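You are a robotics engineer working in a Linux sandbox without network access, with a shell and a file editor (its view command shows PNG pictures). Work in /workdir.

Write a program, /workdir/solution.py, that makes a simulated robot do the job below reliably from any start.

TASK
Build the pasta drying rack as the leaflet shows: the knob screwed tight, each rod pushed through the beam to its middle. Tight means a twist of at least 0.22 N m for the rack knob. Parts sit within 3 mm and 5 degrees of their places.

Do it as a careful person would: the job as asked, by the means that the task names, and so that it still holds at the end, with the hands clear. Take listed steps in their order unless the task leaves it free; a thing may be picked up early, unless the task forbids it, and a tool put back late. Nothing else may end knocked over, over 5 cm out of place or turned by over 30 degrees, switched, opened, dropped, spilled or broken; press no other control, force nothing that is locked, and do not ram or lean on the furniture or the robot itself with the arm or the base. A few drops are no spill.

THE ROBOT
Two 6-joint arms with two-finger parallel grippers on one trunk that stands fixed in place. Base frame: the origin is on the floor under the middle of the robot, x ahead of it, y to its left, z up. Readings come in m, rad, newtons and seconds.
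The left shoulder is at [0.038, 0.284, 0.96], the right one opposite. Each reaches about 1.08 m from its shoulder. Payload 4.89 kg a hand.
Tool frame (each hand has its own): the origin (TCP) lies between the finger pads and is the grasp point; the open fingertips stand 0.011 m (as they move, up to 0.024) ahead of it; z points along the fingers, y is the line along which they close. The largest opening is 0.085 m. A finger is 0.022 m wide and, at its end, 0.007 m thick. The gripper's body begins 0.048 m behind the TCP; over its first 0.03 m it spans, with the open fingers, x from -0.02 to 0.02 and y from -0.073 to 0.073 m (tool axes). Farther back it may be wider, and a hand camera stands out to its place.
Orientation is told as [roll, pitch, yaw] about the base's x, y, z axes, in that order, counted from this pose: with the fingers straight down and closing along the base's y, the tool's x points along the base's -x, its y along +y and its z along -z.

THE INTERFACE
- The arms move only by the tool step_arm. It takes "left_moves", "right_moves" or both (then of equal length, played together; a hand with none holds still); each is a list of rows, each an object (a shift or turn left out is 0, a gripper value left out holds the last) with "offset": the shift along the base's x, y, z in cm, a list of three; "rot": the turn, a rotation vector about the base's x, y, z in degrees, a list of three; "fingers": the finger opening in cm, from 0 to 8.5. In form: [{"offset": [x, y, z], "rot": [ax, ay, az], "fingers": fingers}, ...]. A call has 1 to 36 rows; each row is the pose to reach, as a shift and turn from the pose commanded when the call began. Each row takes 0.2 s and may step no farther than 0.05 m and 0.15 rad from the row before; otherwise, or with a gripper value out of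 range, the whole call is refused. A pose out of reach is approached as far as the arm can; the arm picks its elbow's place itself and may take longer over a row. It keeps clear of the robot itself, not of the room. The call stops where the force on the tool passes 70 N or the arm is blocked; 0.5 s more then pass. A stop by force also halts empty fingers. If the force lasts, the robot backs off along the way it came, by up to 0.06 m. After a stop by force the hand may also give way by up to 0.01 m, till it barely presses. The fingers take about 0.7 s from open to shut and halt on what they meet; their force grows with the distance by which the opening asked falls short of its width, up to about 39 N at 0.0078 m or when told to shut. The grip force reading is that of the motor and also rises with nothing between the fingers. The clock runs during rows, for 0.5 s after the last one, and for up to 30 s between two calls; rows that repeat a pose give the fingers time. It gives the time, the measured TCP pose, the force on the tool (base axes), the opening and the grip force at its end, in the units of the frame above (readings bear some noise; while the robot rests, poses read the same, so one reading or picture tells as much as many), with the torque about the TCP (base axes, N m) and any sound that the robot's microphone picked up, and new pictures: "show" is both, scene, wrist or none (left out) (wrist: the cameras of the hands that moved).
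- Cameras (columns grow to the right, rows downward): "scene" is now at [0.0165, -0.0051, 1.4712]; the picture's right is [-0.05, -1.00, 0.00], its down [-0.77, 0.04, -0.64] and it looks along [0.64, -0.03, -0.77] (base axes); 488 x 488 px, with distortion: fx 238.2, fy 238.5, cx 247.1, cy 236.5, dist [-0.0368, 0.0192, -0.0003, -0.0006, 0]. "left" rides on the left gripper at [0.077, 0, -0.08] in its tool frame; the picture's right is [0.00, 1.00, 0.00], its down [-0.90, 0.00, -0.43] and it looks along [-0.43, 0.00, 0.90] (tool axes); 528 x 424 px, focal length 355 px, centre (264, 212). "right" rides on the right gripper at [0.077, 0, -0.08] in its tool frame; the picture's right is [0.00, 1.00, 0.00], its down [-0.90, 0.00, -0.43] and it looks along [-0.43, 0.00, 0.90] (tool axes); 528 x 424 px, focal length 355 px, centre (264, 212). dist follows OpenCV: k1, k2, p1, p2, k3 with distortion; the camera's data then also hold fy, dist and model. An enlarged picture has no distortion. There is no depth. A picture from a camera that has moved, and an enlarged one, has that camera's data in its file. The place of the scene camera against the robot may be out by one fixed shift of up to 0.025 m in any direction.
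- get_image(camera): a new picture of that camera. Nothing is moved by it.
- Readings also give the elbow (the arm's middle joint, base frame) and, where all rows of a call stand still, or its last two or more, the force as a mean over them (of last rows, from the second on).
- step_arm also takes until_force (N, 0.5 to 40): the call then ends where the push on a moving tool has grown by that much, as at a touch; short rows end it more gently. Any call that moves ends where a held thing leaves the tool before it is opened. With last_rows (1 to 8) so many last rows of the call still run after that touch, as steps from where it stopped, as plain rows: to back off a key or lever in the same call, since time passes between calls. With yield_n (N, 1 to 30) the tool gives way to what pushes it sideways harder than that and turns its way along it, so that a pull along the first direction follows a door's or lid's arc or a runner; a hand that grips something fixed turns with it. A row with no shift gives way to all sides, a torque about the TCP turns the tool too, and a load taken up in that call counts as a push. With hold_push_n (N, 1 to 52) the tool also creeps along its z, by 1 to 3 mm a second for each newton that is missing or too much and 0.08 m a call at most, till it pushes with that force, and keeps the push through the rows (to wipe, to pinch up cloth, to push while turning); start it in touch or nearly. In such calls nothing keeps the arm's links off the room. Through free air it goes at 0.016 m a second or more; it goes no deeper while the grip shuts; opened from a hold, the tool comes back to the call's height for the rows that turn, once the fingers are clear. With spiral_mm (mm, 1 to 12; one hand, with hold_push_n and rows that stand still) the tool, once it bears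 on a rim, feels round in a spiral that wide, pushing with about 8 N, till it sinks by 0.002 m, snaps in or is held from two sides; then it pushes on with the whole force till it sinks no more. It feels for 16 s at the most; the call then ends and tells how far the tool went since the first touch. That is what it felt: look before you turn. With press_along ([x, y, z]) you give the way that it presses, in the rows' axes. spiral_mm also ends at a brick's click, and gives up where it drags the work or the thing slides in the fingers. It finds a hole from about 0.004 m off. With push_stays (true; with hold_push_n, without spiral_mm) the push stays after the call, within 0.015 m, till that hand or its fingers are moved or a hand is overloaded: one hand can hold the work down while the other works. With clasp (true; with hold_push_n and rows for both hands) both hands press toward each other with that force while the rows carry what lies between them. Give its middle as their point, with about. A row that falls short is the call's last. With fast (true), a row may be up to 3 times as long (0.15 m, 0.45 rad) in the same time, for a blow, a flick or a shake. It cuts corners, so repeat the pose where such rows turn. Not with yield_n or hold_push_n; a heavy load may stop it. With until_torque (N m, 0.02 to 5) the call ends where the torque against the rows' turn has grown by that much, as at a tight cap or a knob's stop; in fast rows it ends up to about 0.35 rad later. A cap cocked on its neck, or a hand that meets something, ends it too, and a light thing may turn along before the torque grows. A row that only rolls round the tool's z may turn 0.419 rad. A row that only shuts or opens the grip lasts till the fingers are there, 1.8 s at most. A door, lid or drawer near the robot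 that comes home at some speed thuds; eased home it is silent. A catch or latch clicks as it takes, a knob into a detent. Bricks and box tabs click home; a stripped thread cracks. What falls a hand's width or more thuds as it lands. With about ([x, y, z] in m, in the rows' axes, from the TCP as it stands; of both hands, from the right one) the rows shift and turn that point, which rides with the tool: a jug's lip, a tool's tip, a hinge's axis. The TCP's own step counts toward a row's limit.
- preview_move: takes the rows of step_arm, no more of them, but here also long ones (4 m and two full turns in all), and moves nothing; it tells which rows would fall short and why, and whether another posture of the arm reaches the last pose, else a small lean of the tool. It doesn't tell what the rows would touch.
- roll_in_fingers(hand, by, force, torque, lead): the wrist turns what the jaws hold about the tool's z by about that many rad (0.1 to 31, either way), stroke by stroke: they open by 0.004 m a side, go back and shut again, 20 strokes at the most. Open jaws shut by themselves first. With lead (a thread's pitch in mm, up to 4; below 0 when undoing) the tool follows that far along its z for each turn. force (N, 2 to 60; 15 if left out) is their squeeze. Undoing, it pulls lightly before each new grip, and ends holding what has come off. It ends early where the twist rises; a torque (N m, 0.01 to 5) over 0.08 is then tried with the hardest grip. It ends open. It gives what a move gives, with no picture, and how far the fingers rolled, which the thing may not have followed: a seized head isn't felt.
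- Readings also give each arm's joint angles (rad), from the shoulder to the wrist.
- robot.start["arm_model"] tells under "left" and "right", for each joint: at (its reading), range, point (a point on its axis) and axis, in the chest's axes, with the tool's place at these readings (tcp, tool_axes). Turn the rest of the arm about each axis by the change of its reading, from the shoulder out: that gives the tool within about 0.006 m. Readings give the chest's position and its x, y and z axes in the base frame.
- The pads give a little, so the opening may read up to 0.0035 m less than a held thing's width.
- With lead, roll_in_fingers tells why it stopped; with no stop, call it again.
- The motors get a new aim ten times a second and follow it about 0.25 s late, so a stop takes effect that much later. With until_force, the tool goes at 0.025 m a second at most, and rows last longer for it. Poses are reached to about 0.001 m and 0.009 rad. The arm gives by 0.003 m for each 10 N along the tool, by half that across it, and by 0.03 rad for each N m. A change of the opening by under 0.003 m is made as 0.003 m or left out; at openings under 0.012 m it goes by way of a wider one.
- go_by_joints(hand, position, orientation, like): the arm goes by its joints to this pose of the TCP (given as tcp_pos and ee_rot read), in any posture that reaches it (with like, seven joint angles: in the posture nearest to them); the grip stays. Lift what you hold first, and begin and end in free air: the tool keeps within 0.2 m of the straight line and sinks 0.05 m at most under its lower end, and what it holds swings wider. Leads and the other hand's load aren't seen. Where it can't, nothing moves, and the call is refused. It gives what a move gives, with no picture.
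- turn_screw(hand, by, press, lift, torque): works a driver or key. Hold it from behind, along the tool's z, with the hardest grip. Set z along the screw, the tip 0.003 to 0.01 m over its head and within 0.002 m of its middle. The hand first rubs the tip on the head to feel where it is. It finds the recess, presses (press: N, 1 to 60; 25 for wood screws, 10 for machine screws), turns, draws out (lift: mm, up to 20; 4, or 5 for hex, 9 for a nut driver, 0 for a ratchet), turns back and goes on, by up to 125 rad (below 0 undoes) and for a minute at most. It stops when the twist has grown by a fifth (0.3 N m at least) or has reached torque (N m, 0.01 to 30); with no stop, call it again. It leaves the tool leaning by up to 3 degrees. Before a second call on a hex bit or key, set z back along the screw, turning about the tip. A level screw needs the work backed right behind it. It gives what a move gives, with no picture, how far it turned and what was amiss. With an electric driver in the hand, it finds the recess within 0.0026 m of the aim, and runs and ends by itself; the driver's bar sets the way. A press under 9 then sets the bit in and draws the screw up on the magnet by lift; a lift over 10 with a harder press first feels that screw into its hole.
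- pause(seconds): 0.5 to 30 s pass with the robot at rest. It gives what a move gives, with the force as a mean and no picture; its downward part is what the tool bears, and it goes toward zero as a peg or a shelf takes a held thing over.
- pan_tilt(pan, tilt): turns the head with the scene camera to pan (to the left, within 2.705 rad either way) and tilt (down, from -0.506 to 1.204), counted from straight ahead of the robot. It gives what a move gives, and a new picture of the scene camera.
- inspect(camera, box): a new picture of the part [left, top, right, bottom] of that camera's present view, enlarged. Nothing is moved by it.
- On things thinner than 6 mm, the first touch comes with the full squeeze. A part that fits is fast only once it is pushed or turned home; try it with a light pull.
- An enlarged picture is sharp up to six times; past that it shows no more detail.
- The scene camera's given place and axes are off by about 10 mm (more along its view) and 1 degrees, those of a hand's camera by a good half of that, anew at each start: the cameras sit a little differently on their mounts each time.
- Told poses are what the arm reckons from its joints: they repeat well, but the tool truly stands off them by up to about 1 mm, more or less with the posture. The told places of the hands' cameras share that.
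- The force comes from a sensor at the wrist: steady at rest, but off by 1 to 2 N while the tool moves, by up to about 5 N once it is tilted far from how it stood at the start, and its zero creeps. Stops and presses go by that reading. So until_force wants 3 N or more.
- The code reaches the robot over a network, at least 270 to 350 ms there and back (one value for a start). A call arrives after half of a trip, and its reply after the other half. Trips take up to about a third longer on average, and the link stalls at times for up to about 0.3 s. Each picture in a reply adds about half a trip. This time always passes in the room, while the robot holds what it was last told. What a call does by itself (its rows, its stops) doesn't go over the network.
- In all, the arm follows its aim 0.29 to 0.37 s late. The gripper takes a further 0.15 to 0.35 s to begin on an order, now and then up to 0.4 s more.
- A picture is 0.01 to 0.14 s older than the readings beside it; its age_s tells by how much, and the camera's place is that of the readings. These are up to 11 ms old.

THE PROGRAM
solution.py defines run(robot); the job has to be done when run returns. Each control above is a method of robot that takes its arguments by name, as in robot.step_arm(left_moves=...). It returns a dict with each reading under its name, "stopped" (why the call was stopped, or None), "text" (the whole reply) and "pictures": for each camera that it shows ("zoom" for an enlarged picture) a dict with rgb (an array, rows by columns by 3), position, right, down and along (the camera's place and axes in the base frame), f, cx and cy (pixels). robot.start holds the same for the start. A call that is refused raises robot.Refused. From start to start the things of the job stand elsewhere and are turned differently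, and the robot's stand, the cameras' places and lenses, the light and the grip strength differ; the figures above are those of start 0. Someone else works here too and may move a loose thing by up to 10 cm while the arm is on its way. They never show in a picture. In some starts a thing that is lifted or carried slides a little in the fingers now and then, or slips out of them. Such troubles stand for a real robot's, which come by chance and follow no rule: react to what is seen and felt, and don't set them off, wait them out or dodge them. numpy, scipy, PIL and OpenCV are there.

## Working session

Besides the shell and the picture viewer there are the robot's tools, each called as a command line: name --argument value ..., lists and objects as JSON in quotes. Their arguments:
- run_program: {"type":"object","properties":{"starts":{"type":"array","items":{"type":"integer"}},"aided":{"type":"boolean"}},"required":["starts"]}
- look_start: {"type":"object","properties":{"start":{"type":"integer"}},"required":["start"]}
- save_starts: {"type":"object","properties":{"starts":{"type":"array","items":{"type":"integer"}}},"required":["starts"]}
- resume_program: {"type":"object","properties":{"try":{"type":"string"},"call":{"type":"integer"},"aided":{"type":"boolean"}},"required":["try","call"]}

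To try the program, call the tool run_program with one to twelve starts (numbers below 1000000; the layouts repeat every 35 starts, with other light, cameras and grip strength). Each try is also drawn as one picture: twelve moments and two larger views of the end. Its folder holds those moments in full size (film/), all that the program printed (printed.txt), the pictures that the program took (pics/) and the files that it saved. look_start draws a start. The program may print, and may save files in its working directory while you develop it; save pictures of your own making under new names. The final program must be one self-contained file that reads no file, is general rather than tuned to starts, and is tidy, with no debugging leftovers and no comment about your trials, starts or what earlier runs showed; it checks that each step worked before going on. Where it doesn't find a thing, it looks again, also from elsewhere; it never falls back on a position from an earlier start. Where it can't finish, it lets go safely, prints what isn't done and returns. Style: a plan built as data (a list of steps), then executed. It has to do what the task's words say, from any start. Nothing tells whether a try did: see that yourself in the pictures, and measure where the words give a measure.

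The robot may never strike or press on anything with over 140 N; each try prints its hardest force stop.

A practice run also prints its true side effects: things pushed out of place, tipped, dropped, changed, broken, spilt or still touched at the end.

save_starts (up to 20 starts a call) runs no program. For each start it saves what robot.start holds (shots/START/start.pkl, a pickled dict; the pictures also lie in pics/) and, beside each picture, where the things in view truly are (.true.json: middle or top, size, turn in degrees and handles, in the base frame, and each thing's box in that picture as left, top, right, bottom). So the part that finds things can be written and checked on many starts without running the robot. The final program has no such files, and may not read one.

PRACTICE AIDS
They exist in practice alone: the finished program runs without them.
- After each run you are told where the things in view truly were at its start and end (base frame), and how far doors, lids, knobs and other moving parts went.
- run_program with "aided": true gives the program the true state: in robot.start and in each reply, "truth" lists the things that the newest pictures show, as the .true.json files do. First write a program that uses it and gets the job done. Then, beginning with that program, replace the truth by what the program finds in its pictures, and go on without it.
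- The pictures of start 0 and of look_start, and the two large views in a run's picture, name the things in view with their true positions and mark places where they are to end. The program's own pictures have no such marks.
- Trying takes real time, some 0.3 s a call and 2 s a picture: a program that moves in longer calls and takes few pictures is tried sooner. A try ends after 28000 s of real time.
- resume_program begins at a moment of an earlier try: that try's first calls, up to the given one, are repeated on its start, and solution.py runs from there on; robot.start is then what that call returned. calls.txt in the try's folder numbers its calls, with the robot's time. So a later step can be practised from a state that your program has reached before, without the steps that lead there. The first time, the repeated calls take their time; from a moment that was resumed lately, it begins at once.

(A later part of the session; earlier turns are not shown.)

```bash
cd /workdir/dev; cat f_find.py e_hand.py
```

```text
# ---------------------------------------------------------------- finding things on the table

CELL = 0.003
FAR = 1.02   # nothing is put down beyond this, where the leaflet and other things stand
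GRID = np.stack(np.meshgrid(np.arange(0.45, 1.16, CELL), np.arange(-0.75, 0.75, CELL), indexing="ij"), -1)


def corners(blocks):
    return fill(blocks, 1.0)[:, :3]


def greenness(rgb):
    red, green, blue = np.moveaxis(rgb, -1, 0)
    return np.clip((green - np.maximum(red, blue)) / (green + red + 10), -0.01, 0.06)


def plan_view(views, height, shade=greenness):
    """The shade of each cell of the table's plan at this height, mainly as the nearest view has it; NaN if unseen."""
    points = np.dstack([GRID, np.full(GRID.shape[:2], height)])
    total, weights = np.zeros((2, *GRID.shape[:2]))
    for view in views:
        image = shade(view.smooth)
        for screen in view.screens:
            box = corners([screen])
            if apply(inv(view.camera), box)[:, 2].min() > 0.005:
                cv2.fillConvexPoly(image, cv2.convexHull(np.round(view.pixels(box)).astype(np.int32)), np.nan)
        seen = cv2.remap(image, view.pixels(points).astype(np.float32), None, cv2.INTER_LINEAR, borderValue=np.nan)
        weight = np.isfinite(seen) * norm(points - view.camera[:3, 3], axis=2) ** -12
        total, weights = total + weight * np.nan_to_num(seen), weights + weight
    return (total / np.where(weights > 0, weights, np.nan)).astype(np.float32)


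def table_edges(views, top):
    """The lines (normal and offset) that bound the green table top."""
    green = plan_view(views, top)
    patches = cv2.connectedComponents(cv2.erode((green > 0.015).astype(np.uint8), np.ones((3, 3))))[1]
    sure = np.bincount(patches[green > 0.04], minlength=patches.max() + 1)
    sure[0] = 0
    return ConvexHull(GRID[(sure > 0.15 * sure.max())[patches]]).equations


def stencil(kind, yaw, halo):
    """Weights that answer to the thing's footprint and, by the weight of the halo, to bare table all round it."""
    half = int(norm(corners(kind.blocks)[:, :2], axis=1).max() / CELL) + 6
    cells = np.stack(np.meshgrid(*[CELL * np.arange(-half, half + 1)] * 2, indexing="ij"), -1) @ turn(Z, yaw)[:2, :2]
    if kind.period:
        out = np.min([np.max(np.abs(cells - b.frame[:2, 3]) - b.half[:2], -1) for b in kind.blocks], 0)
    else:
        out = norm(cells, axis=-1) - kind.width / 2
    inside, around = np.clip(0.5 - out / CELL, 0, 1), np.clip(2 - np.abs(out - 0.009) / CELL, 0, 1)
    return (inside / inside.sum() - halo * around / around.sum()).astype(np.float32) / (1 + halo)


def solidity(views, height):
    return np.nan_to_num(1 - 2 * np.clip(plan_view(views, height) / 0.05, 0, 1))


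def likely_places(kind, plan, level, edges, count, halo=1):
    """The poses at which the plan looks most like the thing, and how much."""
    on_table = np.max(GRID @ edges[:, :2].T + edges[:, 2], -1) < -0.015
    yaws = np.arange(0, kind.period or 1, 2.5 if kind is ROD else 4)
    answers = np.stack([cv2.filter2D(plan * on_table, -1, stencil(kind, yaw, halo), borderType=cv2.BORDER_CONSTANT)
                        for yaw in yaws])
    best = answers.max(0) * on_table
    for _ in range(count):
        cell = np.unravel_index(best.argmax(), best.shape)
        at = pose((*GRID[cell], level)) @ turn(Z, yaws[answers[:, cell[0], cell[1]].argmax()])
        yield at, best[cell]
        local = (GRID - GRID[cell]) @ at[:2, :2]
        best[np.all(np.abs(local) < np.maximum(0.7 * kind.blocks[0].half[:2], 0.015), -1)] = 0


def flattened(thing, top):
    """The pose nearest to a thing's in which it lies flat on the table or, a rod, on its rest."""
    levels = top + np.array([ROD_RADIUS, RAIL_TOP] if thing.kind is ROD else [thing.kind.level])
    level = min(levels, key=lambda z: abs(z - thing.pose[2, 3]))
    return pose((*thing.pose[:2, 3], level)) @ turn(Z, heading(thing.pose[:, 0]))


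def lies_flat(thing, top):
    flat = placed(flattened(thing, top), thing.kind.blocks)
    return norm(corners(thing.blocks()) - corners(flat), axis=1).max() < 0.0045


def overlaps(thing, others):
    frame, half = thing.blocks()[0]
    axis = carried(frame, np.linspace(-1, 1, 21)[:, None] * (half[0], 0, 0, 0))
    return np.mean(clearance(axis[:, None], [b for other in others for b in other.blocks()]) < 0.001) > 0.4


def glimpse(kind, views, at, known):
    """Fits a thing that lies flat at about this pose, in the view that shows most of it beside the known things."""
    screens = [b for thing in known if {kind, thing.kind} != {ROD, REST} for b in thing.blocks(0.005)]
    view = max((view.behind(screens) for view in views),
               key=lambda v: len(visible_outline(v, kind.outline, at)[0]) ** 2 / norm((v.camera - at)[:3, 3]))
    return fit(kind.outline, [view], at,
               (0.01, 0.01, 0.01 if kind in (BASE, ROD) else 0, 0, 0, 3 if kind.period else 0), 0.007)


def still_there(thing, views, top, others):
    fitted = glimpse(thing.kind, views, thing.pose, others)
    distance, angle = gap(fitted.pose, thing.pose)
    return lies_flat(thing, top) and fitted.support > PLAUSIBLE and distance < 0.01 and angle < 3


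def find(kind, views, top, edges, known, count):
    """Up to so many things of this kind that the views show lying flat beside the known ones."""
    screens = [b for thing in known if {kind, thing.kind} != {ROD, REST} for b in thing.blocks(0.005)]
    ends = [np.eye(4)] + [shift(x=POST_TOP) @ turn(Z, 180)] * (kind is POST)
    level = top + (ROD_RADIUS + RAIL_TOP) / 2 if kind is ROD else top + kind.level
    plan = solidity([view.behind(screens) for view in views],
                    level + kind.blocks[0].frame[2, 3] + 0.7 * kind.blocks[0].half[2])
    candidates, found = [], []
    for at, likeness in likely_places(kind, plan, level, edges, count + 3):
        fitted = max((glimpse(kind, views, at @ end, known) for end in ends), key=lambda f: (f.support - 0.5) * f.count)
        if likeness > 0.4 and fitted.support > PLAUSIBLE:
            candidates.append((likeness * fitted.support, Thing(kind, fitted.pose)))
    for _, thing in sorted(candidates, key=lambda entry: -entry[0]):
        if kind is not BASE:
            thing.pose = flattened(thing, top)
        if not overlaps(thing, known + found):
            found.append(thing)
    return found[:count]


def opened(plan, size):
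    """The plan without what is narrower than this."""
    disc = cv2.getStructuringElement(cv2.MORPH_ELLIPSE, (int(size / CELL) | 1,) * 2)
    return cv2.morphologyEx(plan, cv2.MORPH_OPEN, disc)


def suspects(kind, views, top, edges, known):
    """Where a part may lie that isn't clear of all else: narrow things on the green, dark or pale spots anywhere."""
    views = [view.behind(b for thing in known if kind.period or thing.kind is not BASE for b in thing.blocks(0.003))
             for view in views]
    if kind.period:
        plan = solidity(views, top + 0.015)
        plan[opened(plan, 2 * kind.blocks[0].half[1] + 0.02) > -0.5] = 0
    else:
        plan = plan_view(views, top + 0.03, lambda rgb: np.log(20 + rgb[..., 2]) * (1 if kind is SPACER else -1))
        plan = np.nan_to_num(plan, nan=np.nanmedian(plan))
        plan = opened(plan, 0.4 * kind.width) - opened(plan, 2 * kind.width)
    plan *= (GRID[..., 0] < FAR) & (np.abs(GRID[..., 1]) < 0.65)
    return [at for at, _ in likely_places(kind, plan, top + kind.level, edges, 4, not kind.period)]


ATTITUDES = {POST: [np.eye(4), turn(Z, 180)], BEAM: [turn(X, roll) for roll in (0, 90, 180, 270)],
             SPACER: [np.eye(4)] + [turn(Z, yaw) @ turn(Y, tilt) for yaw in range(0, 180, 30) for tilt in (45, -45, 90)],
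             KNOB: [np.eye(4), turn(Y, 180)] + [turn(Z, yaw) @ turn(Y, tilt)
                                                for yaw in range(0, 360, 45) for tilt in (55, 90, 135)]}


def recognise(kind, views, at, known):
    """The part that lies about here or somewhat higher, in any attitude and maybe on others; None if there is none."""
    at = at @ kind.blocks[0].frame
    spread = (0.024, 0.008), (0.015, 0.003), (0.024, 0.004), None, (12, 2), (4, 2)
    moves = shift(z=0.02) @ (lattice(*spread) if kind.period else lattice((0.021, 0.003), (0.021, 0.003), spread[2]))
    core = np.linspace(-0.8, 0.8, 5)[:, None] * (kind.blocks[0].half[0] * bool(kind.period), 0, 0, 0)
    moves = moves[clearance(carried(at @ moves, core), [b for thing in known for b in thing.blocks()]) > 0.001]
    freedom = (0.005, 0.003, 0.003, 5 * (kind is not ROD), 2, 2) if kind.period else (0.003, 0.003, 0.003, 12, 12, 12)
    blur = np.clip(0.001 * pixels_per_metre(views[0], kind.outline, at), 1.5, 8)
    fits, starts = [], 8 if kind is ROD else 4 if kind.period else 2
    for attitude in ATTITUDES.get(kind, [np.eye(4)]) if len(moves) else []:
        own = attitude @ inv(kind.blocks[0].frame)
        for start in sweep(views, moved(kind.outline, own), at, moves, blur, starts, 120):
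            fitted = fit(moved(kind.outline, own), views, start, freedom, 0.003)
            backed = fitted.support > 0.75 or kind is ROD and fitted.quality > 0.6
            if backed and fitted.count > 60 and not overlaps(Thing(kind, fitted.pose @ own), known):
                fits.append(fitted._replace(pose=fitted.pose @ own))
    return Thing(kind, max(fits, key=lambda f: f.support + f.weakest).pose) if fits else None


class Trouble(Exception):
    """Something didn't go as it should."""


@dataclass(eq=False)
class Thing:
    kind: Kind
    pose: np.ndarray

    def blocks(self, grow=0.0):
        return placed(self.pose, self.kind.blocks, grow)


def camera_pose(picture):
    axes = np.array([picture["right"], picture["down"], picture["along"]]).T
    return pose(picture["position"], Rotation.from_matrix(axes).as_matrix())


def steps_between(a, b, step):
    distance, angle = gap(a, b)
    count = int(max(distance / step, angle / min(6.0, 300 * step))) + 1
    return [between(a, b, (k + 1) / count) for k in range(count)]


TRUNK = block((-0.3, -0.36, 0), (0.2, 0.36, 1.6))


class Hand:
    """One arm with its gripper and camera. Its poses count as the camera's told place has them."""

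    def __init__(self, robot, readings, side):
        self.robot, self.readings, self.side = robot, readings, side
        self.arm = Arm(readings["arm_model"][side], readings["chest position"])
        self.lens, self.mount, self.offset, self.aim = None, NOMINAL_MOUNT, np.eye(4), self.told
        self.held = None      # the kind of thing in the fingers
        self.grip = None      # its pose in the tool's frame
        self.home = None      # the place that it was taken from
        self.way_out = None   # the pose to draw back to from close work
        self.steadying = False   # it holds the post of the rack
        self.in_vain = []     # poses at which it failed to take a thing

    def call(self, control, **arguments):
        reply = getattr(self.robot, control)(**arguments)
        self.readings.update(reply)
        return reply

    def read(self, name):
        return np.array(self.readings[f"{self.side}_{name}"])

    @property
    def told(self):
        return pose(self.read("tcp_pos"), Rotation.from_euler("xyz", self.read("ee_rot")).as_matrix()) @ DOWN

    @property
    def tool(self):
        return self.told @ self.offset

    @property
    def target(self):
        return self.aim @ self.offset

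    @property
    def opening(self):
        return float(np.clip(self.read("opening"), 0, OPEN))

    @property
    def angles(self):
        return self.read("joint angles")[self.arm.joints]

    def load(self, tool, grow=0.0):
        """The blocks of the held thing, with the tool at this pose."""
        return placed(tool @ self.grip, self.held.blocks, grow) if self.held else []

    def blocks(self, angles):
        """Blocks round this arm, for the other one to keep away from."""
        (tool,), (balls,) = self.arm.follow(angles[None])
        hand = [block((-0.045, -0.045, -0.25), (0.1, 0.045, -0.07)),
                block((-0.02, -0.075, -0.08), (0.02, 0.075, 0.024))]
        return [Block(pose(ball[:3]), np.full(3, 0.055)) for ball in balls] + placed(tool, hand)

    def room(self, angles, opening, blocks, load=()):
        """How far arm, hand and load keep from the blocks and from the robot itself at each row of joint angles."""
        tools, arm = self.arm.follow(angles)
        hand = carried(tools, np.vstack([hand_balls(opening), *load]))
        apart = norm(hand[:, 5:, None, :3] - arm[:, None, :8, :3], axis=-1) - hand[:, 5:, None, 3]
        return np.min([clearance(np.concatenate([arm, hand], 1), blocks), apart.min((1, 2)) - 0.04,
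                       clearance(hand, [TRUNK])], 0)

    def effort(self, tools, opening, blocks, margin=0.002):
        """How awkward each of these poses is for the arm; endless where it lacks the reach or the room."""
        angles, _ = self.arm.solve(tools)
        slack = np.minimum(angles - self.arm.low, self.arm.high - angles).min(1)
        good = slack > 0.15
        if good.any():
            good[good] = self.room(angles[good], opening, blocks) > margin
        return np.where(good, 0.3 * np.abs(angles[:, 5]) + 2 * np.maximum(0.5 - slack, 0), np.inf)

    def play(self, tools, opening=None, **options):
        """Takes the tool through these poses, a row each. Returns why it stopped short, if it did."""
        for first in range(0, len(tools), 26):
            way = [tool @ inv(self.offset) for tool in tools[first:first + 26]]
            rows = [{"offset": (100 * (to[:3, 3] - self.aim[:3, 3])).tolist(),
                     "rot": np.degrees(rotvec(to @ inv(self.aim))).tolist()} for to in way]
            if opening is not None:
                rows[0]["fingers"] = 100 * opening
            stopped = self.call("step_arm", **{f"{self.side}_moves": rows}, **options)["stopped"]
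            if stopped:
                fine = [p for a, b in zip([self.aim] + way, way) for p in steps_between(a, b, 0.0002)]
                self.aim = min(fine, key=lambda p: norm(p[:3, 3] - self.read("tcp_pos")))
            else:
                self.aim = way[-1]
            distance, angle = gap(self.aim, self.told)
            if distance > 0.012 or angle > 4:
                self.aim, stopped = self.told, stopped or "fell short"
            self.check_load()
            if stopped:
                return stopped
        return None

    def straight(self, goal, step=0.02, rest=0, **options):
        """Goes straight to a pose, or from each to the next of several."""
        way = [self.target, *np.reshape(goal, (-1, 4, 4))]
        rows = [p for a, b in zip(way, way[1:]) for p in steps_between(a, b, step)]
        return self.play(rows + way[-1:] * rest, **options)

    def glide(self, goal, step=0.02, rest=0, opening=None):
        """The same through free air."""
        stopped = self.straight(goal, step, rest, opening=opening)
        if stopped:
            raise Trouble(f"the {self.side} hand was stopped: {stopped}")

    def travel(self, goal, blocks, opening=None):
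        """Goes to a pose by a way that keeps clear of the blocks."""
        (end,), (reached,) = self.arm.solve([goal])
        if not reached:
            raise Trouble(f"the {self.side} arm doesn't reach there")
        load = fill(self.load(np.eye(4)), 0.025) if self.held else ()
        widest = max(self.opening, opening or 0)
        start = self.angles
        least = self.room(np.array([start, end]), widest, blocks, load) - 0.002
        if least[1] < -0.005:
            raise Trouble(f"there is no room for the {self.side} hand")

        def spaced(a, b):
            return np.linspace(a, b, 2 + int(norm(b - a) / 0.02))

        def free(a, b):
            angles = spaced(a, b)
            needed = np.minimum(least[0] + 0.05 * norm(angles - start, axis=1),
                                least[1] + 0.05 * norm(angles - end, axis=1))
            return (np.all((angles >= np.minimum(self.arm.low, start)) & (angles <= np.maximum(self.arm.high, start)))
                    and np.all(self.room(angles, widest, blocks, load) > np.minimum(needed, 0.03)))

        way = find_route(start, end, free)
        if way is None:
            raise Trouble(f"the {self.side} arm finds no way")
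        rows = []
        for a, b in zip(way, way[1:]):
            tools = self.arm.follow(spaced(a, b))[0]
            spans = np.array([gap(p, q) for p, q in zip(tools, tools[1:])]) / (0.035, 6.0)
            count = int(spans.max() * len(spans)) + 1
            rows += [*self.arm.follow(np.linspace(a, b, count + 1)[1:])[0], tools[-1]]
        self.way_out = None
        stopped = self.play(rows[:-2] + [goal] * 3, opening)
        self.aim = self.told
        if stopped:
            raise Trouble(f"the {self.side} arm was stopped on its way: {stopped}")

    def settle(self, goal, point, way):
        """Comes up to the goal along this way, and again with a better aim till the tool's point is on its line."""
        for _ in range(4):
            self.play(steps_between(self.target, pose(-0.007 * way) @ goal, 0.02)
                      + [pose(-0.0035 * way) @ goal, goal, goal])
            miss = apply(goal, point) - apply(self.tool, point)
            miss -= (miss @ way) * way
            if not 0.0003 < norm(miss) < 0.005:
                break
            self.aim = pose(-0.9 * miss) @ self.aim

    def set_fingers(self, opening):
        self.call("step_arm", **{f"{self.side}_moves": [{"fingers": 100 * opening}]})

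    def check_load(self):
        if self.held and self.opening < self.held.width - 0.006:
            name, self.held = self.held.name, None
            raise Trouble(f"the {name} slipped out of the fingers")

    def let_go(self, opening):
        """Opens the fingers and draws them back."""
        self.held, self.steadying = None, False
        self.set_fingers(opening)
        self.aim = self.told
        self.way_out = self.target @ shift(z=-0.06)
        self.glide(self.way_out)

    def picture(self, box=None):
        if box is None:
            return self.call("get_image", camera=self.side)["pictures"][self.side]
        return self.call("inspect", camera=self.side, box=[int(b) for b in box])["pictures"]["zoom"]

    def calibrate(self):
        """Finds how the camera sits on the hand, from pictures of the empty fingers."""
        shots = []
        for opening, close_up in ((0.06, False), (0.04, True), (0.025, True), (OPEN, False)):
            self.call("step_arm", **{f"{self.side}_moves": [{"fingers": 100 * opening}] * 7})
            if not shots:
                self.lens = self.picture()
            height, width = self.lens["rgb"].shape[:2]
            box = (width / 4, height / 2, 3 * width / 4, height) if close_up else None
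            shots.append((self.picture(box) if shots else self.lens, self.opening))
        self.mount, support = find_mount(shots)
        return support > PLAUSIBLE

    def look(self, blocks=None):
        """A view from the hand's camera; if blocks are given, enlarged to just hold them."""
        box = None
        if blocks:
            whole = View(self.lens, self.tool @ self.mount)
            pixels = np.clip(whole.pixels(fill(blocks, 0.05)[:, :3]), 0, whole.size)
            share = np.clip(np.max((pixels.max(0) - pixels.min(0) + 12) / whole.size), 0.2, 1)
            corner = np.clip((pixels.max(0) + pixels.min(0) - share * whole.size) / 2, 0, (1 - share) * whole.size)
            box = np.r_[corner, corner + share * whole.size] if share < 0.9 else None
        picture = self.picture(box)
        tool = camera_pose(picture) @ inv(NOMINAL_MOUNT)
        self.offset = inv(self.told) @ tool
        return View(picture, tool @ self.mount, tool, placed(tool, finger_screens(self.opening)))

    def regard(self, *views):
        """Measures how the held thing sits in the fingers."""
        fitted = find_grip(self.held, self.grip, views or [self.look(self.load(self.tool, 0.006))])
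        if fitted.quality > PLAUSIBLE:
            self.grip = fitted.pose @ self.grip
        return fitted.quality > PLAUSIBLE
```

```bash
cd /workdir/dev; cat c_parts.py d_arm.py
```

```text
# ---------------------------------------------------------------- the parts
# Base, beam, spacer and knob count from the middle of their underside, the post from the middle of its foot
# (x toward the stud), a rod from its middle (x along it).

PLATE_HALF, PLATE_TOP, BOSS_HALF, BOSS_TOP, SOCKET_HALF, SOCKET_FLOOR = 0.095, 0.020, 0.032, 0.036, 0.0124, 0.006
POST_HALF, POST_TOP, STUD_TOP, STUD_RADIUS = 0.012, 0.235, 0.277, 0.003
BEAM_HALF, BEAM_SIDE, BEAM_TOP, NOTCH_HALF, NOTCH_DEPTH = 0.14, 0.013, 0.030, 0.0123, 0.006
HOLES, HOLE_HEIGHT, HOLE_RADIUS, BORE_RADIUS = (0.04, -0.04, 0.08, -0.08, 0.12, -0.12), 0.017, 0.00535, 0.0035
SPACER_RADIUS, SPACER_TOP, SPACER_CHAMFER, SPACER_MOUTH = 0.0125, 0.009, 0.0005, 0.0043
KNOB_RADIUS, KNOB_TOP, KNOB_BORE = 0.017, 0.027, 0.0033
KNOB_PROFILE = [(0.012, 0), (0.012, 0.006), (KNOB_RADIUS, 0.010), (KNOB_RADIUS, 0.023), (0.013, KNOB_TOP)]   # r, z
ROD_RADIUS, ROD_HALF, BAND_HALF, ROD_CHAMFER, ROD_FLAT = 0.005, 0.1201, 0.013, 0.0025, 0.0034
PLAY = HOLE_RADIUS - ROD_RADIUS
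RAIL, RAIL_HALF, RAIL_TOP, BOARD_END, BOARD_TOP = (0.062, 0.078), 0.125, 0.017, 0.121, 0.006


def base_outline(eye):
    return np.vstack([square(PLATE_HALF, PLATE_TOP, 0.005), square(BOSS_HALF, BOSS_TOP, 0.003),
                      square(SOCKET_HALF, BOSS_TOP, 0.0015)])


def post_outline(eye):
    body = box_edges((0, -POST_HALF, -POST_HALF), (POST_TOP, POST_HALF, POST_HALF), eye, 0.002, 0.0009)
    stud = flanks((POST_TOP + 0.002) * X, (STUD_TOP - 0.002) * X, STUD_RADIUS, eye, 0.0007)
    core = block((0.001, -0.011, -0.011), (POST_TOP - 0.001, 0.011, 0.011))
    return np.vstack([body, stud[~hidden(stud[:, :3], eye, [core])]])


def beam_outline(eye):
    edges = box_edges((-BEAM_HALF, -BEAM_SIDE, 0), (BEAM_HALF, BEAM_SIDE, BEAM_TOP), eye, 0.003)
    out = [edges[(np.abs(edges[:, 0]) > NOTCH_HALF + 0.001) | (edges[:, 2] > NOTCH_DEPTH)]]
    if eye[2] - BEAM_TOP > 0.2 * norm(eye):
        out.append(circle((0, 0, BEAM_TOP), BORE_RADIUS, count=20))
    side = np.sign(eye[1]) * BEAM_SIDE
    if eye[2] < 0.5 * norm(eye):
        notch = [(-NOTCH_HALF, -side, 0), (-NOTCH_HALF, side, 0), (-NOTCH_HALF, side, NOTCH_DEPTH),
                 (NOTCH_HALF, side, NOTCH_DEPTH), (NOTCH_HALF, side, 0), (NOTCH_HALF, -side, 0)]
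        lines = [line(a, b, 0.001) for a, b in zip(notch, notch[1:])]
        out += lines if eye[2] < -0.1 * norm(eye) else lines[1:-1]
    if eye[2] < -0.4 * norm(eye):
        out.append(circle((0, 0, NOTCH_DEPTH), BORE_RADIUS, count=20))
    for x in HOLES:
        if abs(eye[1]) - BEAM_SIDE > 0.3 * norm(eye - x * X):
            out.append(circle((x, side, HOLE_HEIGHT), HOLE_RADIUS, X, Z, 28))
    return np.vstack(out)


def spacer_outline(eye):
    steepness = eye[2] / norm(eye)
    if steepness < 0:
        return moved(spacer_outline, shift(z=SPACER_TOP) @ turn(X, 180))(eye)
    bottom, rim = (circle(z * Z, SPACER_RADIUS, count=48) for z in (SPACER_CHAMFER, SPACER_TOP - SPACER_CHAMFER))
    out = [facing_arc(bottom, SPACER_CHAMFER * Z, eye, 0.25)]
    if steepness > 0.7:   # from above, the chamfers don't stand out from the face
        return np.vstack(out + [rim, circle((SPACER_TOP + BORE_RADIUS - SPACER_MOUTH) * Z, BORE_RADIUS)])
    near_rim = [facing_arc(rim, SPACER_TOP * Z, eye, 0.25)]
    face = [circle(SPACER_TOP * Z, SPACER_MOUTH), circle(SPACER_TOP * Z, SPACER_RADIUS - SPACER_CHAMFER, count=48)]
    if steepness > 0.55:
        return np.vstack(out + near_rim + face)
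    out.append(flanks(0 * Z, SPACER_TOP * Z, SPACER_RADIUS, eye, 0.001))
    return np.vstack(out + (face if steepness > 0.2 else near_rim))


def knob_outline(eye):
    radii, heights = np.array(KNOB_PROFILE).T
    out = [circle(z * Z, radius, count=int(3000 * radius)) for radius, z in KNOB_PROFILE] + [circle(0 * Z, KNOB_BORE)]
    if norm(eye[:2]) > 0.4 * norm(eye):
        out += [flanks(heights[k] * Z, heights[k + 1] * Z, radii[k], eye, 0.001) for k in (0, 2)]
    edges = np.vstack(out)
    sight = eye - edges[:, :3]
    sight = sight / norm(sight, axis=1)[:, None]
    rays = edges[:, None, :3] + np.arange(0.0015, 0.04, 0.002)[:, None] * sight[:, None]
    inside = norm(rays[..., :2], axis=-1) < np.interp(rays[..., 2], heights, radii, 0, 0)
    return edges[~inside.any(1)]


def rod_outline(eye):
    end = ROD_HALF - ROD_CHAMFER
    out = [flanks(-end * X, end * X, ROD_RADIUS, eye, 0.004)]
    ring = circle((0, 0, 0), 1, Y, Z, 40)[:, :3]
    upper = ring @ eye - ROD_RADIUS > 0.4 * norm(eye[1:])
    for side in (1, -1):
        band, rim, flat = (circle(side * x * X, radius, Y, Z, 40)
                           for x, radius in ((BAND_HALF, ROD_RADIUS), (end, ROD_RADIUS), (ROD_HALF, ROD_FLAT)))
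        sight = eye - flat[:, :3]
        chamfer = np.sum((ring * ROD_CHAMFER + side * (ROD_RADIUS - ROD_FLAT) * X) * sight, 1) > 0
        out += [band[upper], rim[upper & ~chamfer], flat[chamfer | (side * sight[:, 0] > 0.1 * norm(sight[0]))]]
    return np.vstack(out)


def rest_outline(eye):
    out = [line((side * x, -RAIL_HALF, RAIL_TOP), (side * x, RAIL_HALF, RAIL_TOP), 0.005)
           for side in (1, -1) for x in RAIL]
    for side in (1, -1):
        out.append(line((-RAIL[0], side * BOARD_END, BOARD_TOP), (RAIL[0], side * BOARD_END, BOARD_TOP), 0.005))
        out += [line((s * RAIL[0], side * RAIL_HALF, RAIL_TOP), (s * RAIL[1], side * RAIL_HALF, RAIL_TOP))
                for s in (1, -1)]
    return np.vstack(out)


def upright_block(half_x, half_y, bottom, top):
    return block((-half_x, -half_y, bottom), (half_x, half_y, top))


def lying_block(half, start, end):
    return block((start, -half, -half), (end, half, half))


@dataclass(eq=False)
class Kind:
    name: str
    outline: object
    blocks: list
    width: float    # between the fingers
    level: float    # of its own frame over the table
    period: float   # the degrees after which it looks the same; 0 if it is round


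BASE = Kind("base", base_outline, [upright_block(PLATE_HALF, PLATE_HALF, 0, PLATE_TOP),
                                   upright_block(BOSS_HALF, BOSS_HALF, PLATE_TOP, BOSS_TOP)], 2 * BOSS_HALF, 0, 90)
POST = Kind("post", post_outline, [lying_block(POST_HALF, 0, POST_TOP), lying_block(STUD_RADIUS, POST_TOP, STUD_TOP)],
            2 * POST_HALF, POST_HALF, 360)
BEAM = Kind("beam", beam_outline, [upright_block(BEAM_HALF, BEAM_SIDE, 0, BEAM_TOP)], 2 * BEAM_SIDE, 0, 180)
SPACER = Kind("spacer ring", spacer_outline, [upright_block(0.012, 0.012, 0, SPACER_TOP)], 2 * SPACER_RADIUS, 0, 0)
KNOB = Kind("knob", knob_outline, [upright_block(0.016, 0.016, 0, KNOB_TOP)], 2 * KNOB_RADIUS, 0, 0)
ROD = Kind("rod", rod_outline, [lying_block(ROD_RADIUS, -ROD_HALF, ROD_HALF)], 2 * ROD_RADIUS, ROD_RADIUS, 180)
REST = Kind("rod rest", rest_outline,
            [block((side * RAIL[0], -RAIL_HALF, 0), (side * RAIL[1], RAIL_HALF, RAIL_TOP)) for side in (1, -1)]
            + [block((-RAIL[0], side * 0.095, 0), (RAIL[0], side * 0.131, BOARD_TOP)) for side in (1, -1)], 0, 0, 180)
KINDS = (BASE, REST, BEAM, POST, ROD, KNOB, SPACER)


# ---------------------------------------------------------------- the gripper

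OPEN = 0.085
PAD_HALF, PAD_LENGTH, PAD_THICK, PAD_CORNER, PAD_RUBBER = 0.011, 0.0376, 0.00667, 0.0048, 0.00157
NOMINAL_MOUNT = shift(0.077, 0, -0.0795) @ turn(Y, -25.45) @ turn(Z, 90)


def fingertip(opening):
    """How far the fingertips stand ahead of the TCP; they swing on an arc as they close."""
    return np.sqrt(0.05643 ** 2 - (opening / 2 - 0.00595) ** 2) - 0.0316


def pad_outline(opening):
    def outline(eye):
        out = []
        tip = fingertip(opening)
        corner = np.array([PAD_HALF - PAD_CORNER, 0, tip - PAD_CORNER])
        for side in (1, -1):
            def at(x, outward, back):
                return x, side * (opening / 2 + 0.00013 + outward), tip - back

            crest = flanks(corner + Y * side * (opening / 2 + 0.001), corner + Y * side * (opening / 2 + 0.0065),
                           PAD_CORNER, eye, 0.0004)
            out += [crest[crest[:, 2] > corner[2]],
                    line(at(-PAD_HALF, 0, 0.006), at(-PAD_HALF, 0, 0.036), 0.001),
                    line(at(-0.006, 0, 0), at(0.006, 0, 0), 0.001),
                    line(at(-PAD_HALF, 0, PAD_LENGTH), at(-PAD_HALF, 0.0024, PAD_LENGTH), 0.0005),
                    line(at(PAD_HALF, 0.002, PAD_LENGTH), at(PAD_HALF, PAD_THICK, PAD_LENGTH), 0.0004),
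                    line(at(PAD_HALF, PAD_THICK, 0.005), at(PAD_HALF, PAD_THICK, 0.036), 0.001),
                    line(at(PAD_HALF, PAD_RUBBER, 0.005), at(PAD_HALF, PAD_RUBBER, 0.036), 0.001)]
        return np.vstack(out)
    return outline


def finger_screens(opening):
    """Blocks that cover the fingers in a picture."""
    tip, inner = fingertip(opening), opening / 2 - 0.0006
    return [block((-x, side * inner, back), (x, side * (inner + thick), front)) for side in (1, -1)
            for x, thick, back, front in ((0.0118, 0.0085, -0.03, tip + 0.0008), (0.009, 0.018, -0.04, tip - 0.005),
                                          (0.021, 0.04, -0.07, tip - 0.036))]


def hand_balls(opening):
    """Centres and radii of balls that fill the hand, in the tool frame."""
    tip, half = fingertip(opening), opening / 2
    balls = [(0, 0, -0.075, 0.027), (0, 0, -0.11, 0.042), (0, 0, -0.15, 0.042), (0, 0, -0.19, 0.046),
             (0, 0, -0.242, 0.062), (0.077, 0, -0.09, 0.03), (0.045, 0, -0.11, 0.025)]
    for side in (1, -1):
        balls += [(x, side * (half + 0.0035), tip - back, 0.0035) for x in (-0.007, 0, 0.007) for back in (0.004, 0.01)]
        balls += [(x, side * (half + 0.007), tip - 0.021, 0.007) for x in (-0.005, 0.005)]
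        balls += [(0, side * (half + 0.011), tip - 0.04, 0.013), (0, side * (half / 2 + 0.032), -0.062, 0.021)]
    return np.array(balls)


def carried(frames, balls):
    """The balls at each of these poses."""
    centres = np.einsum("...ij,bj->...bi", frames[..., :3, :3], balls[:, :3]) + frames[..., None, :3, 3]
    return np.concatenate([centres, np.broadcast_to(balls[:, 3:], centres.shape[:-1] + (1,))], -1)


def clearance(balls, blocks):
    """The least distance between any of the balls and any of the blocks."""
    least = np.full(balls.shape[:-2], np.inf)
    for frame, half in blocks:
        out = np.abs((balls[..., :3] - frame[:3, 3]) @ frame[:3, :3]) - half
        apart = norm(np.maximum(out, 0), axis=-1) + np.minimum(out.max(-1), 0) - balls[..., 3]
        least = np.minimum(least, apart.min(-1))
    return least


def fill(blocks, spacing=0.015):
    """Points (balls of no size) over the faces of the blocks."""
    out = []
    for frame, half in blocks:
        grid = np.stack(np.meshgrid(*[np.linspace(-h, h, 2 + int(2 * h / spacing)) for h in half]), -1).reshape(-1, 3)
        out.append(apply(frame, grid))
    return np.pad(np.vstack(out), ((0, 0), (0, 1)))


def edge_maps(view, blur):
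    """For each of eight directions, how much edge across it lies near each pixel."""
    image = np.log(20 + cv2.GaussianBlur(view.rgb, (0, 0), 1.2))
    dx, dy = (cv2.Sobel(image, cv2.CV_32F, *way) / 8 for way in ((1, 0), (0, 1)))
    slopes = (norm(dx * float(np.cos(a)) + dy * float(np.sin(a)), axis=2) for a in np.arange(8) * np.pi / 8)
    return np.stack([cv2.GaussianBlur(np.minimum(slope, 0.05), (0, 0), blur) for slope in slopes])


def sweep(views, outline, frame, candidates, blur, count, most=400):
    """Of the candidate moves of a pose, so many unlike ones that bring its outline nearest to edges in the views."""
    def pixels(view, points, moves):
        local = (inv(view.camera) @ frame @ moves).astype(np.float32)
        seen = points.astype(np.float32) @ local[:, :3, :3].transpose(0, 2, 1) + local[:, None, :3, 3]
        return np.round(view.centre + view.f * seen[..., :2] / np.maximum(seen[..., 2:], 1e-3)).astype(int)

    merits, samples = np.zeros(len(candidates)), []
    for view in views:
        points, _, normals = (part[::1 + len(part) // most] for part in visible_outline(view, outline, frame))
        which = np.round(np.arctan2(normals[:, 1], normals[:, 0]) / np.pi * 8).astype(int) % 8
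        maps = np.pad(edge_maps(view, blur), ((0, 0), (0, 1), (0, 1)))
        for first in range(0, len(candidates), 1000):
            at = np.clip(pixels(view, points, candidates[first:first + 1000]), -1, view.size)
            merits[first:first + 1000] += maps[which, at[..., 1], at[..., 0]].sum(1)
        samples.append((view, points, normals))
    best = candidates[np.argsort(-merits)[:3000]]
    across = np.hstack([np.sum(pixels(view, points, best) * normals, -1) for view, points, normals in samples])
    chosen = []
    while across.size and len(chosen) < count:
        chosen.append(frame @ best[0])
        unlike = np.mean(np.abs(across - across[0]), 1) >= 1.5 * blur
        best, across = best[unlike], across[unlike]
    return chosen


def lattice(*ranges):
    """Poses on a grid: for each of x, y, z (m) and the turns about them (degrees) a half range and a step."""
    ranges = list(ranges) + [None] * (6 - len(ranges))
    axes = [np.zeros(1) if r is None else np.arange(-round(r[0] / r[1]), round(r[0] / r[1]) + 1) * r[1] for r in ranges]
    grid = np.stack(np.meshgrid(*axes), -1).reshape(-1, 6)
    out = np.tile(np.eye(4), (len(grid), 1, 1))
    out[:, :3, 3], out[:, :3, :3] = grid[:, :3], Rotation.from_rotvec(np.radians(grid[:, 3:])).as_matrix()
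    return out


def track(outline, views, guess, freedom, reach, moves, carriers=None):
    """Like fit, but where the outline isn't clearly at the guess, it is also sought at these moves of it."""
    def merit(fitted):
        return (fitted.support + fitted.weakest) * min(1, fitted.count / max(1, 0.85 * fits[0].count))

    fits = [fit(outline, views, guess, freedom, reach, carriers)]
    if fits[0].quality < CLEAR:
        carrier = carriers[0] if carriers else np.eye(4)
        blur = np.clip(0.0007 * pixels_per_metre(views[0], outline, carrier @ guess), 1.5, 10)
        starts = [inv(carrier) @ start for start in sweep(views[:1], outline, carrier @ guess, moves, blur, 8)]
        fits += [fit(outline, views, start, freedom, reach, carriers) for start in starts]
        fits.append(fit(outline, views, max(fits, key=merit).pose, freedom, reach / 2, carriers))
    return max(fits, key=merit)


def find_mount(shots):
    """The camera's pose on the hand, from pictures of the empty fingers: (picture, opening) pairs."""
    views = [View(picture, NOMINAL_MOUNT) for picture, _ in shots]
    outlines = [pad_outline(opening) for _, opening in shots]
    (tool,) = sweep(views[:1], lambda eye: outlines[0](eye)[::2], np.eye(4), lattice(*[(0.024, 0.0015)] * 3), 2.0, 1)
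    fitted = fit(outlines[0], views[:1], tool, (0.01, 0.01, 0.01, 1, 1, 1), 0.002)
    fitted = fit(outlines, views, fitted.pose, (0.01, 0.01, 0.01, 1, 1, 1), 0.0007)
    return inv(fitted.pose) @ NOMINAL_MOUNT, fitted.support


PINCH = shift(z=0.015)   # where the pads bear on a thing, in the tool's frame


def find_grip(kind, grip, views):
    """How a held thing has moved from this pose in the tool's frame, sliding between the pads or swinging on them."""
    def sought(swing):
        return track(moved(kind.outline, grip), views, PINCH @ turn(Y, swing) @ inv(PINCH),
                     (0.002, 0.0003, 0.002, 0.3, 2, 0.3), 0.002, slides, [view.tool for view in views])

    def merit(fitted):
        return fitted.quality * min(1, fitted.count / max(1, first.count)) ** 0.5 - 0.1 * (fitted is not first)

    slides = lattice((0.012, 0.0015), None, (0.012, 0.0015), None, (12, 1.5), (2, 2) if kind is ROD else None)
    best = first = sought(0)
    for swing in (18, -18, 36, -36, 54, -54, 72, -72, 90, -90):
        if best.quality > 0.8:
            break
        other = sought(swing)
        if other.count > 30:
            best = max(best, other, key=merit)
    return best


# ---------------------------------------------------------------- the arms

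def spun(vectors, axis, angles):
    """Vectors turned about an axis, each by its angle."""
    cos, sin = np.cos(angles)[..., None], np.sin(angles)[..., None]
    return vectors * cos + np.cross(axis, vectors) * sin + axis * (vectors @ axis)[..., None] * (1 - cos)


def angle_about(axis, a, b):
    return np.arctan2(np.cross(a, b) @ axis, np.sum(a * b, -1) - (a @ axis) * (b @ axis))


class Arm:
    """The joints of one arm: from angles to poses, and back in the posture in which it starts."""

    def __init__(self, model, chest):
        self.joints = [k for k, axis in enumerate(model["axis"]) if norm(axis) > 0.5]
        self.zero, limits, points, axes = (np.array(model[key])[self.joints]
                                           for key in ("at", "range", "point", "axis"))
        self.low, self.high = (limits + (0.04, -0.04)).T
        self.low[2], self.low[4], self.high[4] = 0.17, 0.27, np.pi - 0.27
        self.points, self.axes = points + chest, axes / norm(axes, axis=1)[:, None]
        self.tool = pose(model["tcp"] + np.array(chest), np.array(model["tool_axes"]).T)
        p, a = self.points, self.axes
        self.wrist = p[5] + (p[4] - p[5]) @ a[5] * a[5]
        links = [(2, p[2], p[3], 8), (3, p[3], p[4] + 0.1 * (p[4] - p[3]), 3), (4, p[4], self.wrist, 3)]
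        self.links = [(k, np.pad(np.linspace(start, end, count), ((0, 0), (0, 1)), constant_values=0.058))
                      for k, start, end, count in links]

    def follow(self, angles):
        """The tool's poses at these rows of joint angles, and balls that fill the forearm and the wrist."""
        frames = [np.eye(4)]
        for point, axis, change in zip(self.points, self.axes, (angles - self.zero).T):
            joint = np.tile(np.eye(4), (len(angles), 1, 1))
            joint[:, :3, :3] = Rotation.from_rotvec(change[:, None] * axis).as_matrix()
            joint[:, :3, 3] = point - joint[:, :3, :3] @ point
            frames.append(frames[-1] @ joint)
        return frames[-1] @ self.tool, np.concatenate([carried(frames[k + 1], balls) for k, balls in self.links], 1)

    def solve(self, tools):
        """Joint angles for each of the tool's poses, and whether the arm reaches it."""
        p, a = self.points, self.axes
        up, across = a[0], a[1]
        change = np.asarray(tools) @ inv(self.tool)
        wrist = change[:, :3, :3] @ self.wrist + change[:, :3, 3] - p[0]
        aside = across @ (self.wrist - p[0]) / norm(np.cross(wrist, up), axis=1)
        side = np.sign(angle_about(up, self.wrist - p[0], across))
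        first = angle_about(up, across, wrist) + side * np.arccos(np.clip(aside, -1, 1))
        wrist, last_axis, mark = (spun(v, up, -first)
                                  for v in (wrist, change[:, :3, :3] @ a[5], change[:, :3, :3] @ a[4]))
        pitch = angle_about(across, a[4], np.cross(across, last_axis) * np.sign(np.cross(across, a[5]) @ a[4]))
        span = wrist + p[0] - spun(self.wrist - p[3], across, pitch) - p[1]
        upper, fore, span = (v - (v @ across)[..., None] * across for v in (p[2] - p[1], p[3] - p[2], span))
        cos = (np.sum(span ** 2, 1) - upper @ upper - fore @ fore) / (2 * norm(upper) * norm(fore))
        bend = angle_about(across, upper, fore)
        third = np.sign(bend) * np.arccos(np.clip(cos, -1, 1)) - bend
        second = angle_about(across, upper + spun(fore, across, third), span)
        fifth = angle_about(a[4], a[5], spun(last_axis, across, -pitch))
        sixth = angle_about(a[5], a[4], spun(spun(mark, across, -pitch), a[4], -fifth))
        turns = [first, second, third * (a[2] @ across), (pitch - second - third) * (a[3] @ across), fifth, sixth]
        angles = self.low + (self.zero + np.stack(turns, 1) - self.low) % (2 * np.pi)
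        return angles, np.all(angles <= self.high, 1) & (np.abs(cos) < 1)


def find_route(start, goal, free):
    """Joint angles from start to goal, by way of places in between where the straight way isn't free."""
    if free(start, goal):
        return [start, goal]
    chance = np.random.default_rng(0)
    trees = [[start]], [[goal]]
    for attempt in range(500):
        spread = (0.1 + attempt / 400) * np.array([0.6, 0.8, 1.2, 1.2, 0.6, 0.8])
        via = start + chance.uniform(-0.1, 1.1) * (goal - start) + chance.normal(size=6) * spread
        if not free(via, via):
            continue
        links = []
        for tree in trees:
            nearest = sorted(tree, key=lambda way: norm(way[-1] - via) + 0.2 * len(way))[:4]
            links.append(next((way + [via] for way in nearest if free(way[-1], via)), None))
        if all(links):
            way, short = links[0] + links[1][-2::-1], [0]
            while short[-1] < len(way) - 1:
                short.append(next(k for k in range(len(way) - 1, short[-1], -1)
                                  if k == short[-1] + 1 or free(way[short[-1]], way[k])))
            return [way[k] for k in short]
        for tree, link in zip(trees, links):
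            if link:
                tree.append(link)
    return None
```

```bash
cd /workdir/dev; cat x_far.py; cat t_r11.py t_edge.py vl.py; diff <(grep -n "" dev_bak_1500/g_bench.py 2>/dev/null | head -0) /dev/null; ls /workdir; ls /workdir/*/ | head -80
```

```text
# ---- dev: experiments on the fingertip pinch and on the ring on its edge
def run(robot):
    key = int(abs(robot.start['left_tcp_pos'][0] * 1e4 + robot.start['right_tcp_pos'][1] * 1e5))
    rng = np.random.default_rng(key)
    bench = Bench(robot)
    for step in PLAN[1:6]:
        if not attempt(robot, bench, step): return
    bench.rack = bench.lying(BASE)[0].pose @ inv(BASE_SEAT.pose)
    def guarded(title, f, *a):
        try:
            f(*a); return True
        except (Trouble, robot.Refused) as t:
            print(title, 'TROUBLE', t)
        except Exception as e:
            import traceback; print(title, traceback.format_exc())
        for k in (0, 3, 4): attempt(robot, bench, PLAN[k])
        return False
    def desc(p):
        T = p.thing.pose @ p.spin @ p.grasp.tool
        return '%s roll %d tilt %d at %s open %d off %d' % (p.side, round(np.degrees(np.arcsin(T[2, 1]))), np.degrees(np.arccos(-T[2, 2])), np.round(T[:2, 3], 3), 1000 * p.grasp.opening, 1000 * p.grasp.tool[0, 3])
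    def low_rod():
        return min(bench.lying(ROD), key=lambda t: t.pose[2, 3] + 0.01 * t.pose[0, 3])
    def down():
        t = low_rod(); spots, costs = free_spots(bench, ROD, t, t.pose[:3, 3])
        costs = costs + 10 * np.abs(spots[:, 0, 0]) + 30 * np.maximum(0.72 - spots[:, 0, 3], 0)
        carry(bench, plan_carry(bench, t, spots, costs))
    rolls, usual = ROLLS[ROD], TO_CARRY[ROD]
    def pinch(roll, lean, off):
        t = low_rod()
        ROLLS[ROD] = [roll, -roll]
        TO_CARRY[ROD] = grasps(ROD, 0 * X, [(f, PINCHING) for f in (-0.002, 0, 0.002)], [lean, -lean] if lean < 29 else [lean], offsets=(off, -off))
        goals = np.array([t.pose @ turn(Z, y) for y in (0, 180)])
        p = plan_carry(bench, t, goals, np.zeros(2))
        ROLLS[ROD], TO_CARRY[ROD] = rolls, usual
        if not p: print('pinch', roll, lean, off, 'no plan'); return
        print('pinch', roll, lean, off, desc(p))
        if take(bench, p):
            h = bench.hands[p.side]; print('   held', round(h.opening, 4), P6(p.grasp.tool @ h.grip))
            h.glide(shift(-0.08, 0, 0.05) @ h.target); put(bench, p.side, p.goal, 0.024); print('   OK')
        else: print('   not taken')
    def far():
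        t = max(bench.lying(ROD), key=lambda t: t.pose[0, 3]); (rest,) = bench.lying(REST)
        x = max(corners(rest.blocks())[:, 0].max() + 0.025, rng.uniform(1.04, 1.075))
        if x > 1.085: print('far: no room'); return
        place = shift(x, rest.pose[1, 3], bench.top + ROD_RADIUS + 0.004) @ turn(Z, 90 + rng.uniform(-4, 4))
        bench.back = x + 0.04
        goals = np.array([place @ turn(Z, y) @ turn(X, r) for y in (0, 180) for r in range(-40, 41, 5)])
        TO_CARRY[ROD] = usual[:5]
        p = plan_carry(bench, t, goals, np.abs(goals[:, 2, 1]))
        TO_CARRY[ROD] = usual
        if not p: print('far: no plan'); return
        carry(bench, p); bench.loose.pop(); bench.back = FAR + 0.04
        survey(bench)
        t = max(bench.lying(ROD), key=lambda t: t.pose[0, 3]); print('far rod at', np.round(t.pose[:3, 3], 3), round(heading(t.pose[:, 0])))
        for _ in range(2):
            p = plan_rehouse(bench, t)
            if not p: print('   no way'); return
            print('   ', desc(p))
            if take(bench, p):
                h = bench.hands[p.side]; print('   held', round(h.opening, 4), P6(p.grasp.tool @ h.grip))
                put(bench, p.side, p.goal, p.grasp.opening); print('   OK'); return
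    def edge():
        (t,) = bench.lying(SPACER); spots, costs = free_spots(bench, SPACER, t, t.pose[:3, 3] + np.r_[rng.uniform(-0.1, 0.1, 2), 0])
        goals = np.vstack([spots @ tipped(SPACER, d) for d in (90, -90)])
        p = plan_carry(bench, t, goals, np.tile(costs, 2) + rng.uniform(0, 3, len(goals)))
        if not p: print('edge: no plan'); return
        carry(bench, p); survey(bench)
        (t,) = bench.lying(SPACER); print('ring at', np.round(t.pose[:3, 3], 3), np.round(t.pose[:3, 2], 2))
        for k in range(4):
            if tidy(bench): print('   flat after', k); return
        print('   NOT flat')
    mode = key % 3
    print('mode', mode)
    if mode < 2:
        guarded('far', far)
        guarded('down', down)
        for roll in rng.permutation([20, 25, 30, 35])[:4]:
            guarded('pinch', pinch, int(roll), int(rng.choice([0, 0, 15, 30, 45])), float(rng.choice([0, 0.1])))
    else:
        guarded('edge', edge)
        TO_RIGHT[SPACER] = all_round(SPACER, SPACER_TOP / 2, 0.005)
        guarded('edge', edge)
    park(bench)
"""replays every examine of the given runs"""
from vl import *
import re
for run in sys.argv[1:]:
    lines=open(f'/workdir/runs/{run}/log.txt').read().split('\n')
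    vs=sorted(int(re.findall(r'v(\d+)',p)[-1]) for p in glob.glob(f'/workdir/runs/{run}/v*.pkl'))
    for l in lines:
        m=re.match(r'\[(\d+)\] +examine \S+_examine_(\S+) at \[(.*?)\] (\S+) -> (.*)',l)
        if not m or not m[2].startswith(os.environ.get("K","")): continue
        k=int(m[1]); kind=[q for q in KINDS if q.name.startswith(m[2])][0] if m[2]!='rod' else ROD
        two=[load(f'{run}/v{n:03d}.pkl') for n in [n for n in vs if n<=k][-2:]]
        d=two[0][1]; known=[Thing(KN[n],p) for n,p in d['loose']]+[Thing(SEATS[i].kind,d['rack']@SEATS[i].pose) for i in d['built']]
        at=pose(np.array(m[3].split(),float))@turn(Z,float(m[4]))@inv(kind.blocks[0].frame)
        tall=[x for t in known for x in t.blocks() if corners([x])[:,2].max()>at[2,3]+0.1]
        t0=time.time(); t=recognise(kind,[v.behind(tall) for v,_ in two],at,known)
        print(run,k,kind.name,m[3],m[4],'| old',m[5][14:42] or None,'| new',t and (t.blocks()[0].frame[:3,3],t.pose[:3,2]),'%.0fs'%(time.time()-t0),flush=True)
from cl import *
run='029_start27'; imgs=[]
for pair in (('173_zoom','176_zoom'),('178_zoom','180_zoom'),('232_zoom','234_zoom'),('290_zoom','293_zoom')):
    vs=[cv(run,n,'left') for n in pair]; t0=time.time()
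    t=recognise(SPACER,vs,shift(0.865,0.295,0.74),[])
    print(pair,t and (t.blocks()[0].frame[:3,3],t.pose[:3,2]),t and fit(SPACER.outline,vs,t.pose,(0.001,)*3+(2,2,2))[1:],time.time()-t0)
    imgs+=[show(v,[(SPACER.outline,t.pose)] if t else [],1.0) for v in vs]
save(imgs,4)
"""loads the program's names and saved views"""
import sys,os,pickle,time,glob
G=globals(); exec(compile(''.join(open(f'/workdir/dev/{f}.py').read() for f in 'a_geom b_vision c_parts d_arm e_hand f_find g_bench h_steps'.split()),'sol','exec'),G)
np.set_printoptions(precision=3,suppress=True,linewidth=170)
KN={k.name:k for k in KINDS}
def load(p):
    d=pickle.load(open(p if p.startswith('/') else '/workdir/runs/'+p,'rb'))
    v=View(dict(rgb=cv2.imdecode(d['png'],1),f=d['f'],cx=d['cx'],cy=d['cy']),d['camera'],d['tool'],placed(d['tool'],finger_screens(d['opening'])))
    return v,d
def P6(T): return '%s %s'%(np.round(T[:3,3]*1000,1),np.round(np.degrees(rotvec(T)),1))
def show(view,items=(),scale=1.5):
    img=cv2.resize(view.rgb.clip(0,255).astype(np.uint8),None,fx=scale,fy=scale,interpolation=cv2.INTER_CUBIC)
    for (o,f),col in zip(items,[(255,0,255),(0,255,255),(255,0,0),(0,0,255)]*9):
        for p in visible_outline(view,o,f)[1]:
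            cv2.circle(img,tuple(int(k) for k in np.round(((p+0.5)*scale-0.5)*8)),7,col,-1,cv2.LINE_AA,3)
    return img
def save(imgs,cols=2,name='/workdir/pics/m.png'):
    imgs=list(imgs); imgs+=[imgs[0]*0]*(-len(imgs)%cols)
    cv2.imwrite(name,np.vstack([np.hstack(imgs[k:k+cols]) for k in range(0,len(imgs),cols)])[...,::-1])
def bench_at(p):
    st=pickle.load(open('/workdir/runs/'+p,'rb'))
    class R: start=st['readings']
    b=Bench(R); b.top,b.edges,b.back,b.rack=(st[k] for k in('top','edges','back','rack'))
    b.built,b.loose=[SEATS[k] for k in st['built']],[Thing(KN[n],q) for n,q in st['loose']]
    for s,h in b.hands.items():
        h.__dict__.update(st['hands'][s]); h.held=KN.get(h.held)
        if h.lens: h.lens['rgb']=np.zeros(h.lens['rgb'],np.uint8)
    return b
dev
dev_bak_0930
dev_bak_1000
dev_bak_1310
dev_bak_1500
pics
runs
shots
sol_clean_1505.py
solution.py
start0
/workdir/dev/:
a_geom.py
b.sh
b_vision.py
build.py
c_parts.py
cl.py
d_arm.py
devlib.py
dry.py
e_hand.py
ed.py
f_find.py
fing.pkl
g_bench.py
h_steps.py
kin.py
lay
lg.sh
lib0.py
lib1.py
lint.py
mont.py
mounts.pkl
old
pm.py
t_cal.py
t_d1.py
t_d2.py
t_d3.py
t_d4.py
t_dims.py
t_dryx.py
t_edge.py
t_end.py
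t_f2.py
t_f3.py
t_f4.py
t_far.py
t_far2.py
t_find.py
t_fing.py
t_hold.py
t_ik.py
t_k1.py
t_lay.py
t_leaf.py
t_none.py
t_p1.py
t_p2.py
t_r1.py
t_r10.py
t_r11.py
t_r2.py
t_r3.py
t_r4.py
t_r5.py
t_r6.py
t_r7.py
t_r8.py
t_r9.py
t_reach.py
t_reach2.py
t_rod.py
t_s1.py
t_s2.py
t_skew.py
t_slide.py
t_snap.py
t_sp.py
t_sq.py
t_stat.py
t_swing.py
t_top.py
t_v.py
vl.py
x_drop.py
x_exp1.py
x_far.py
x_keys.py
```

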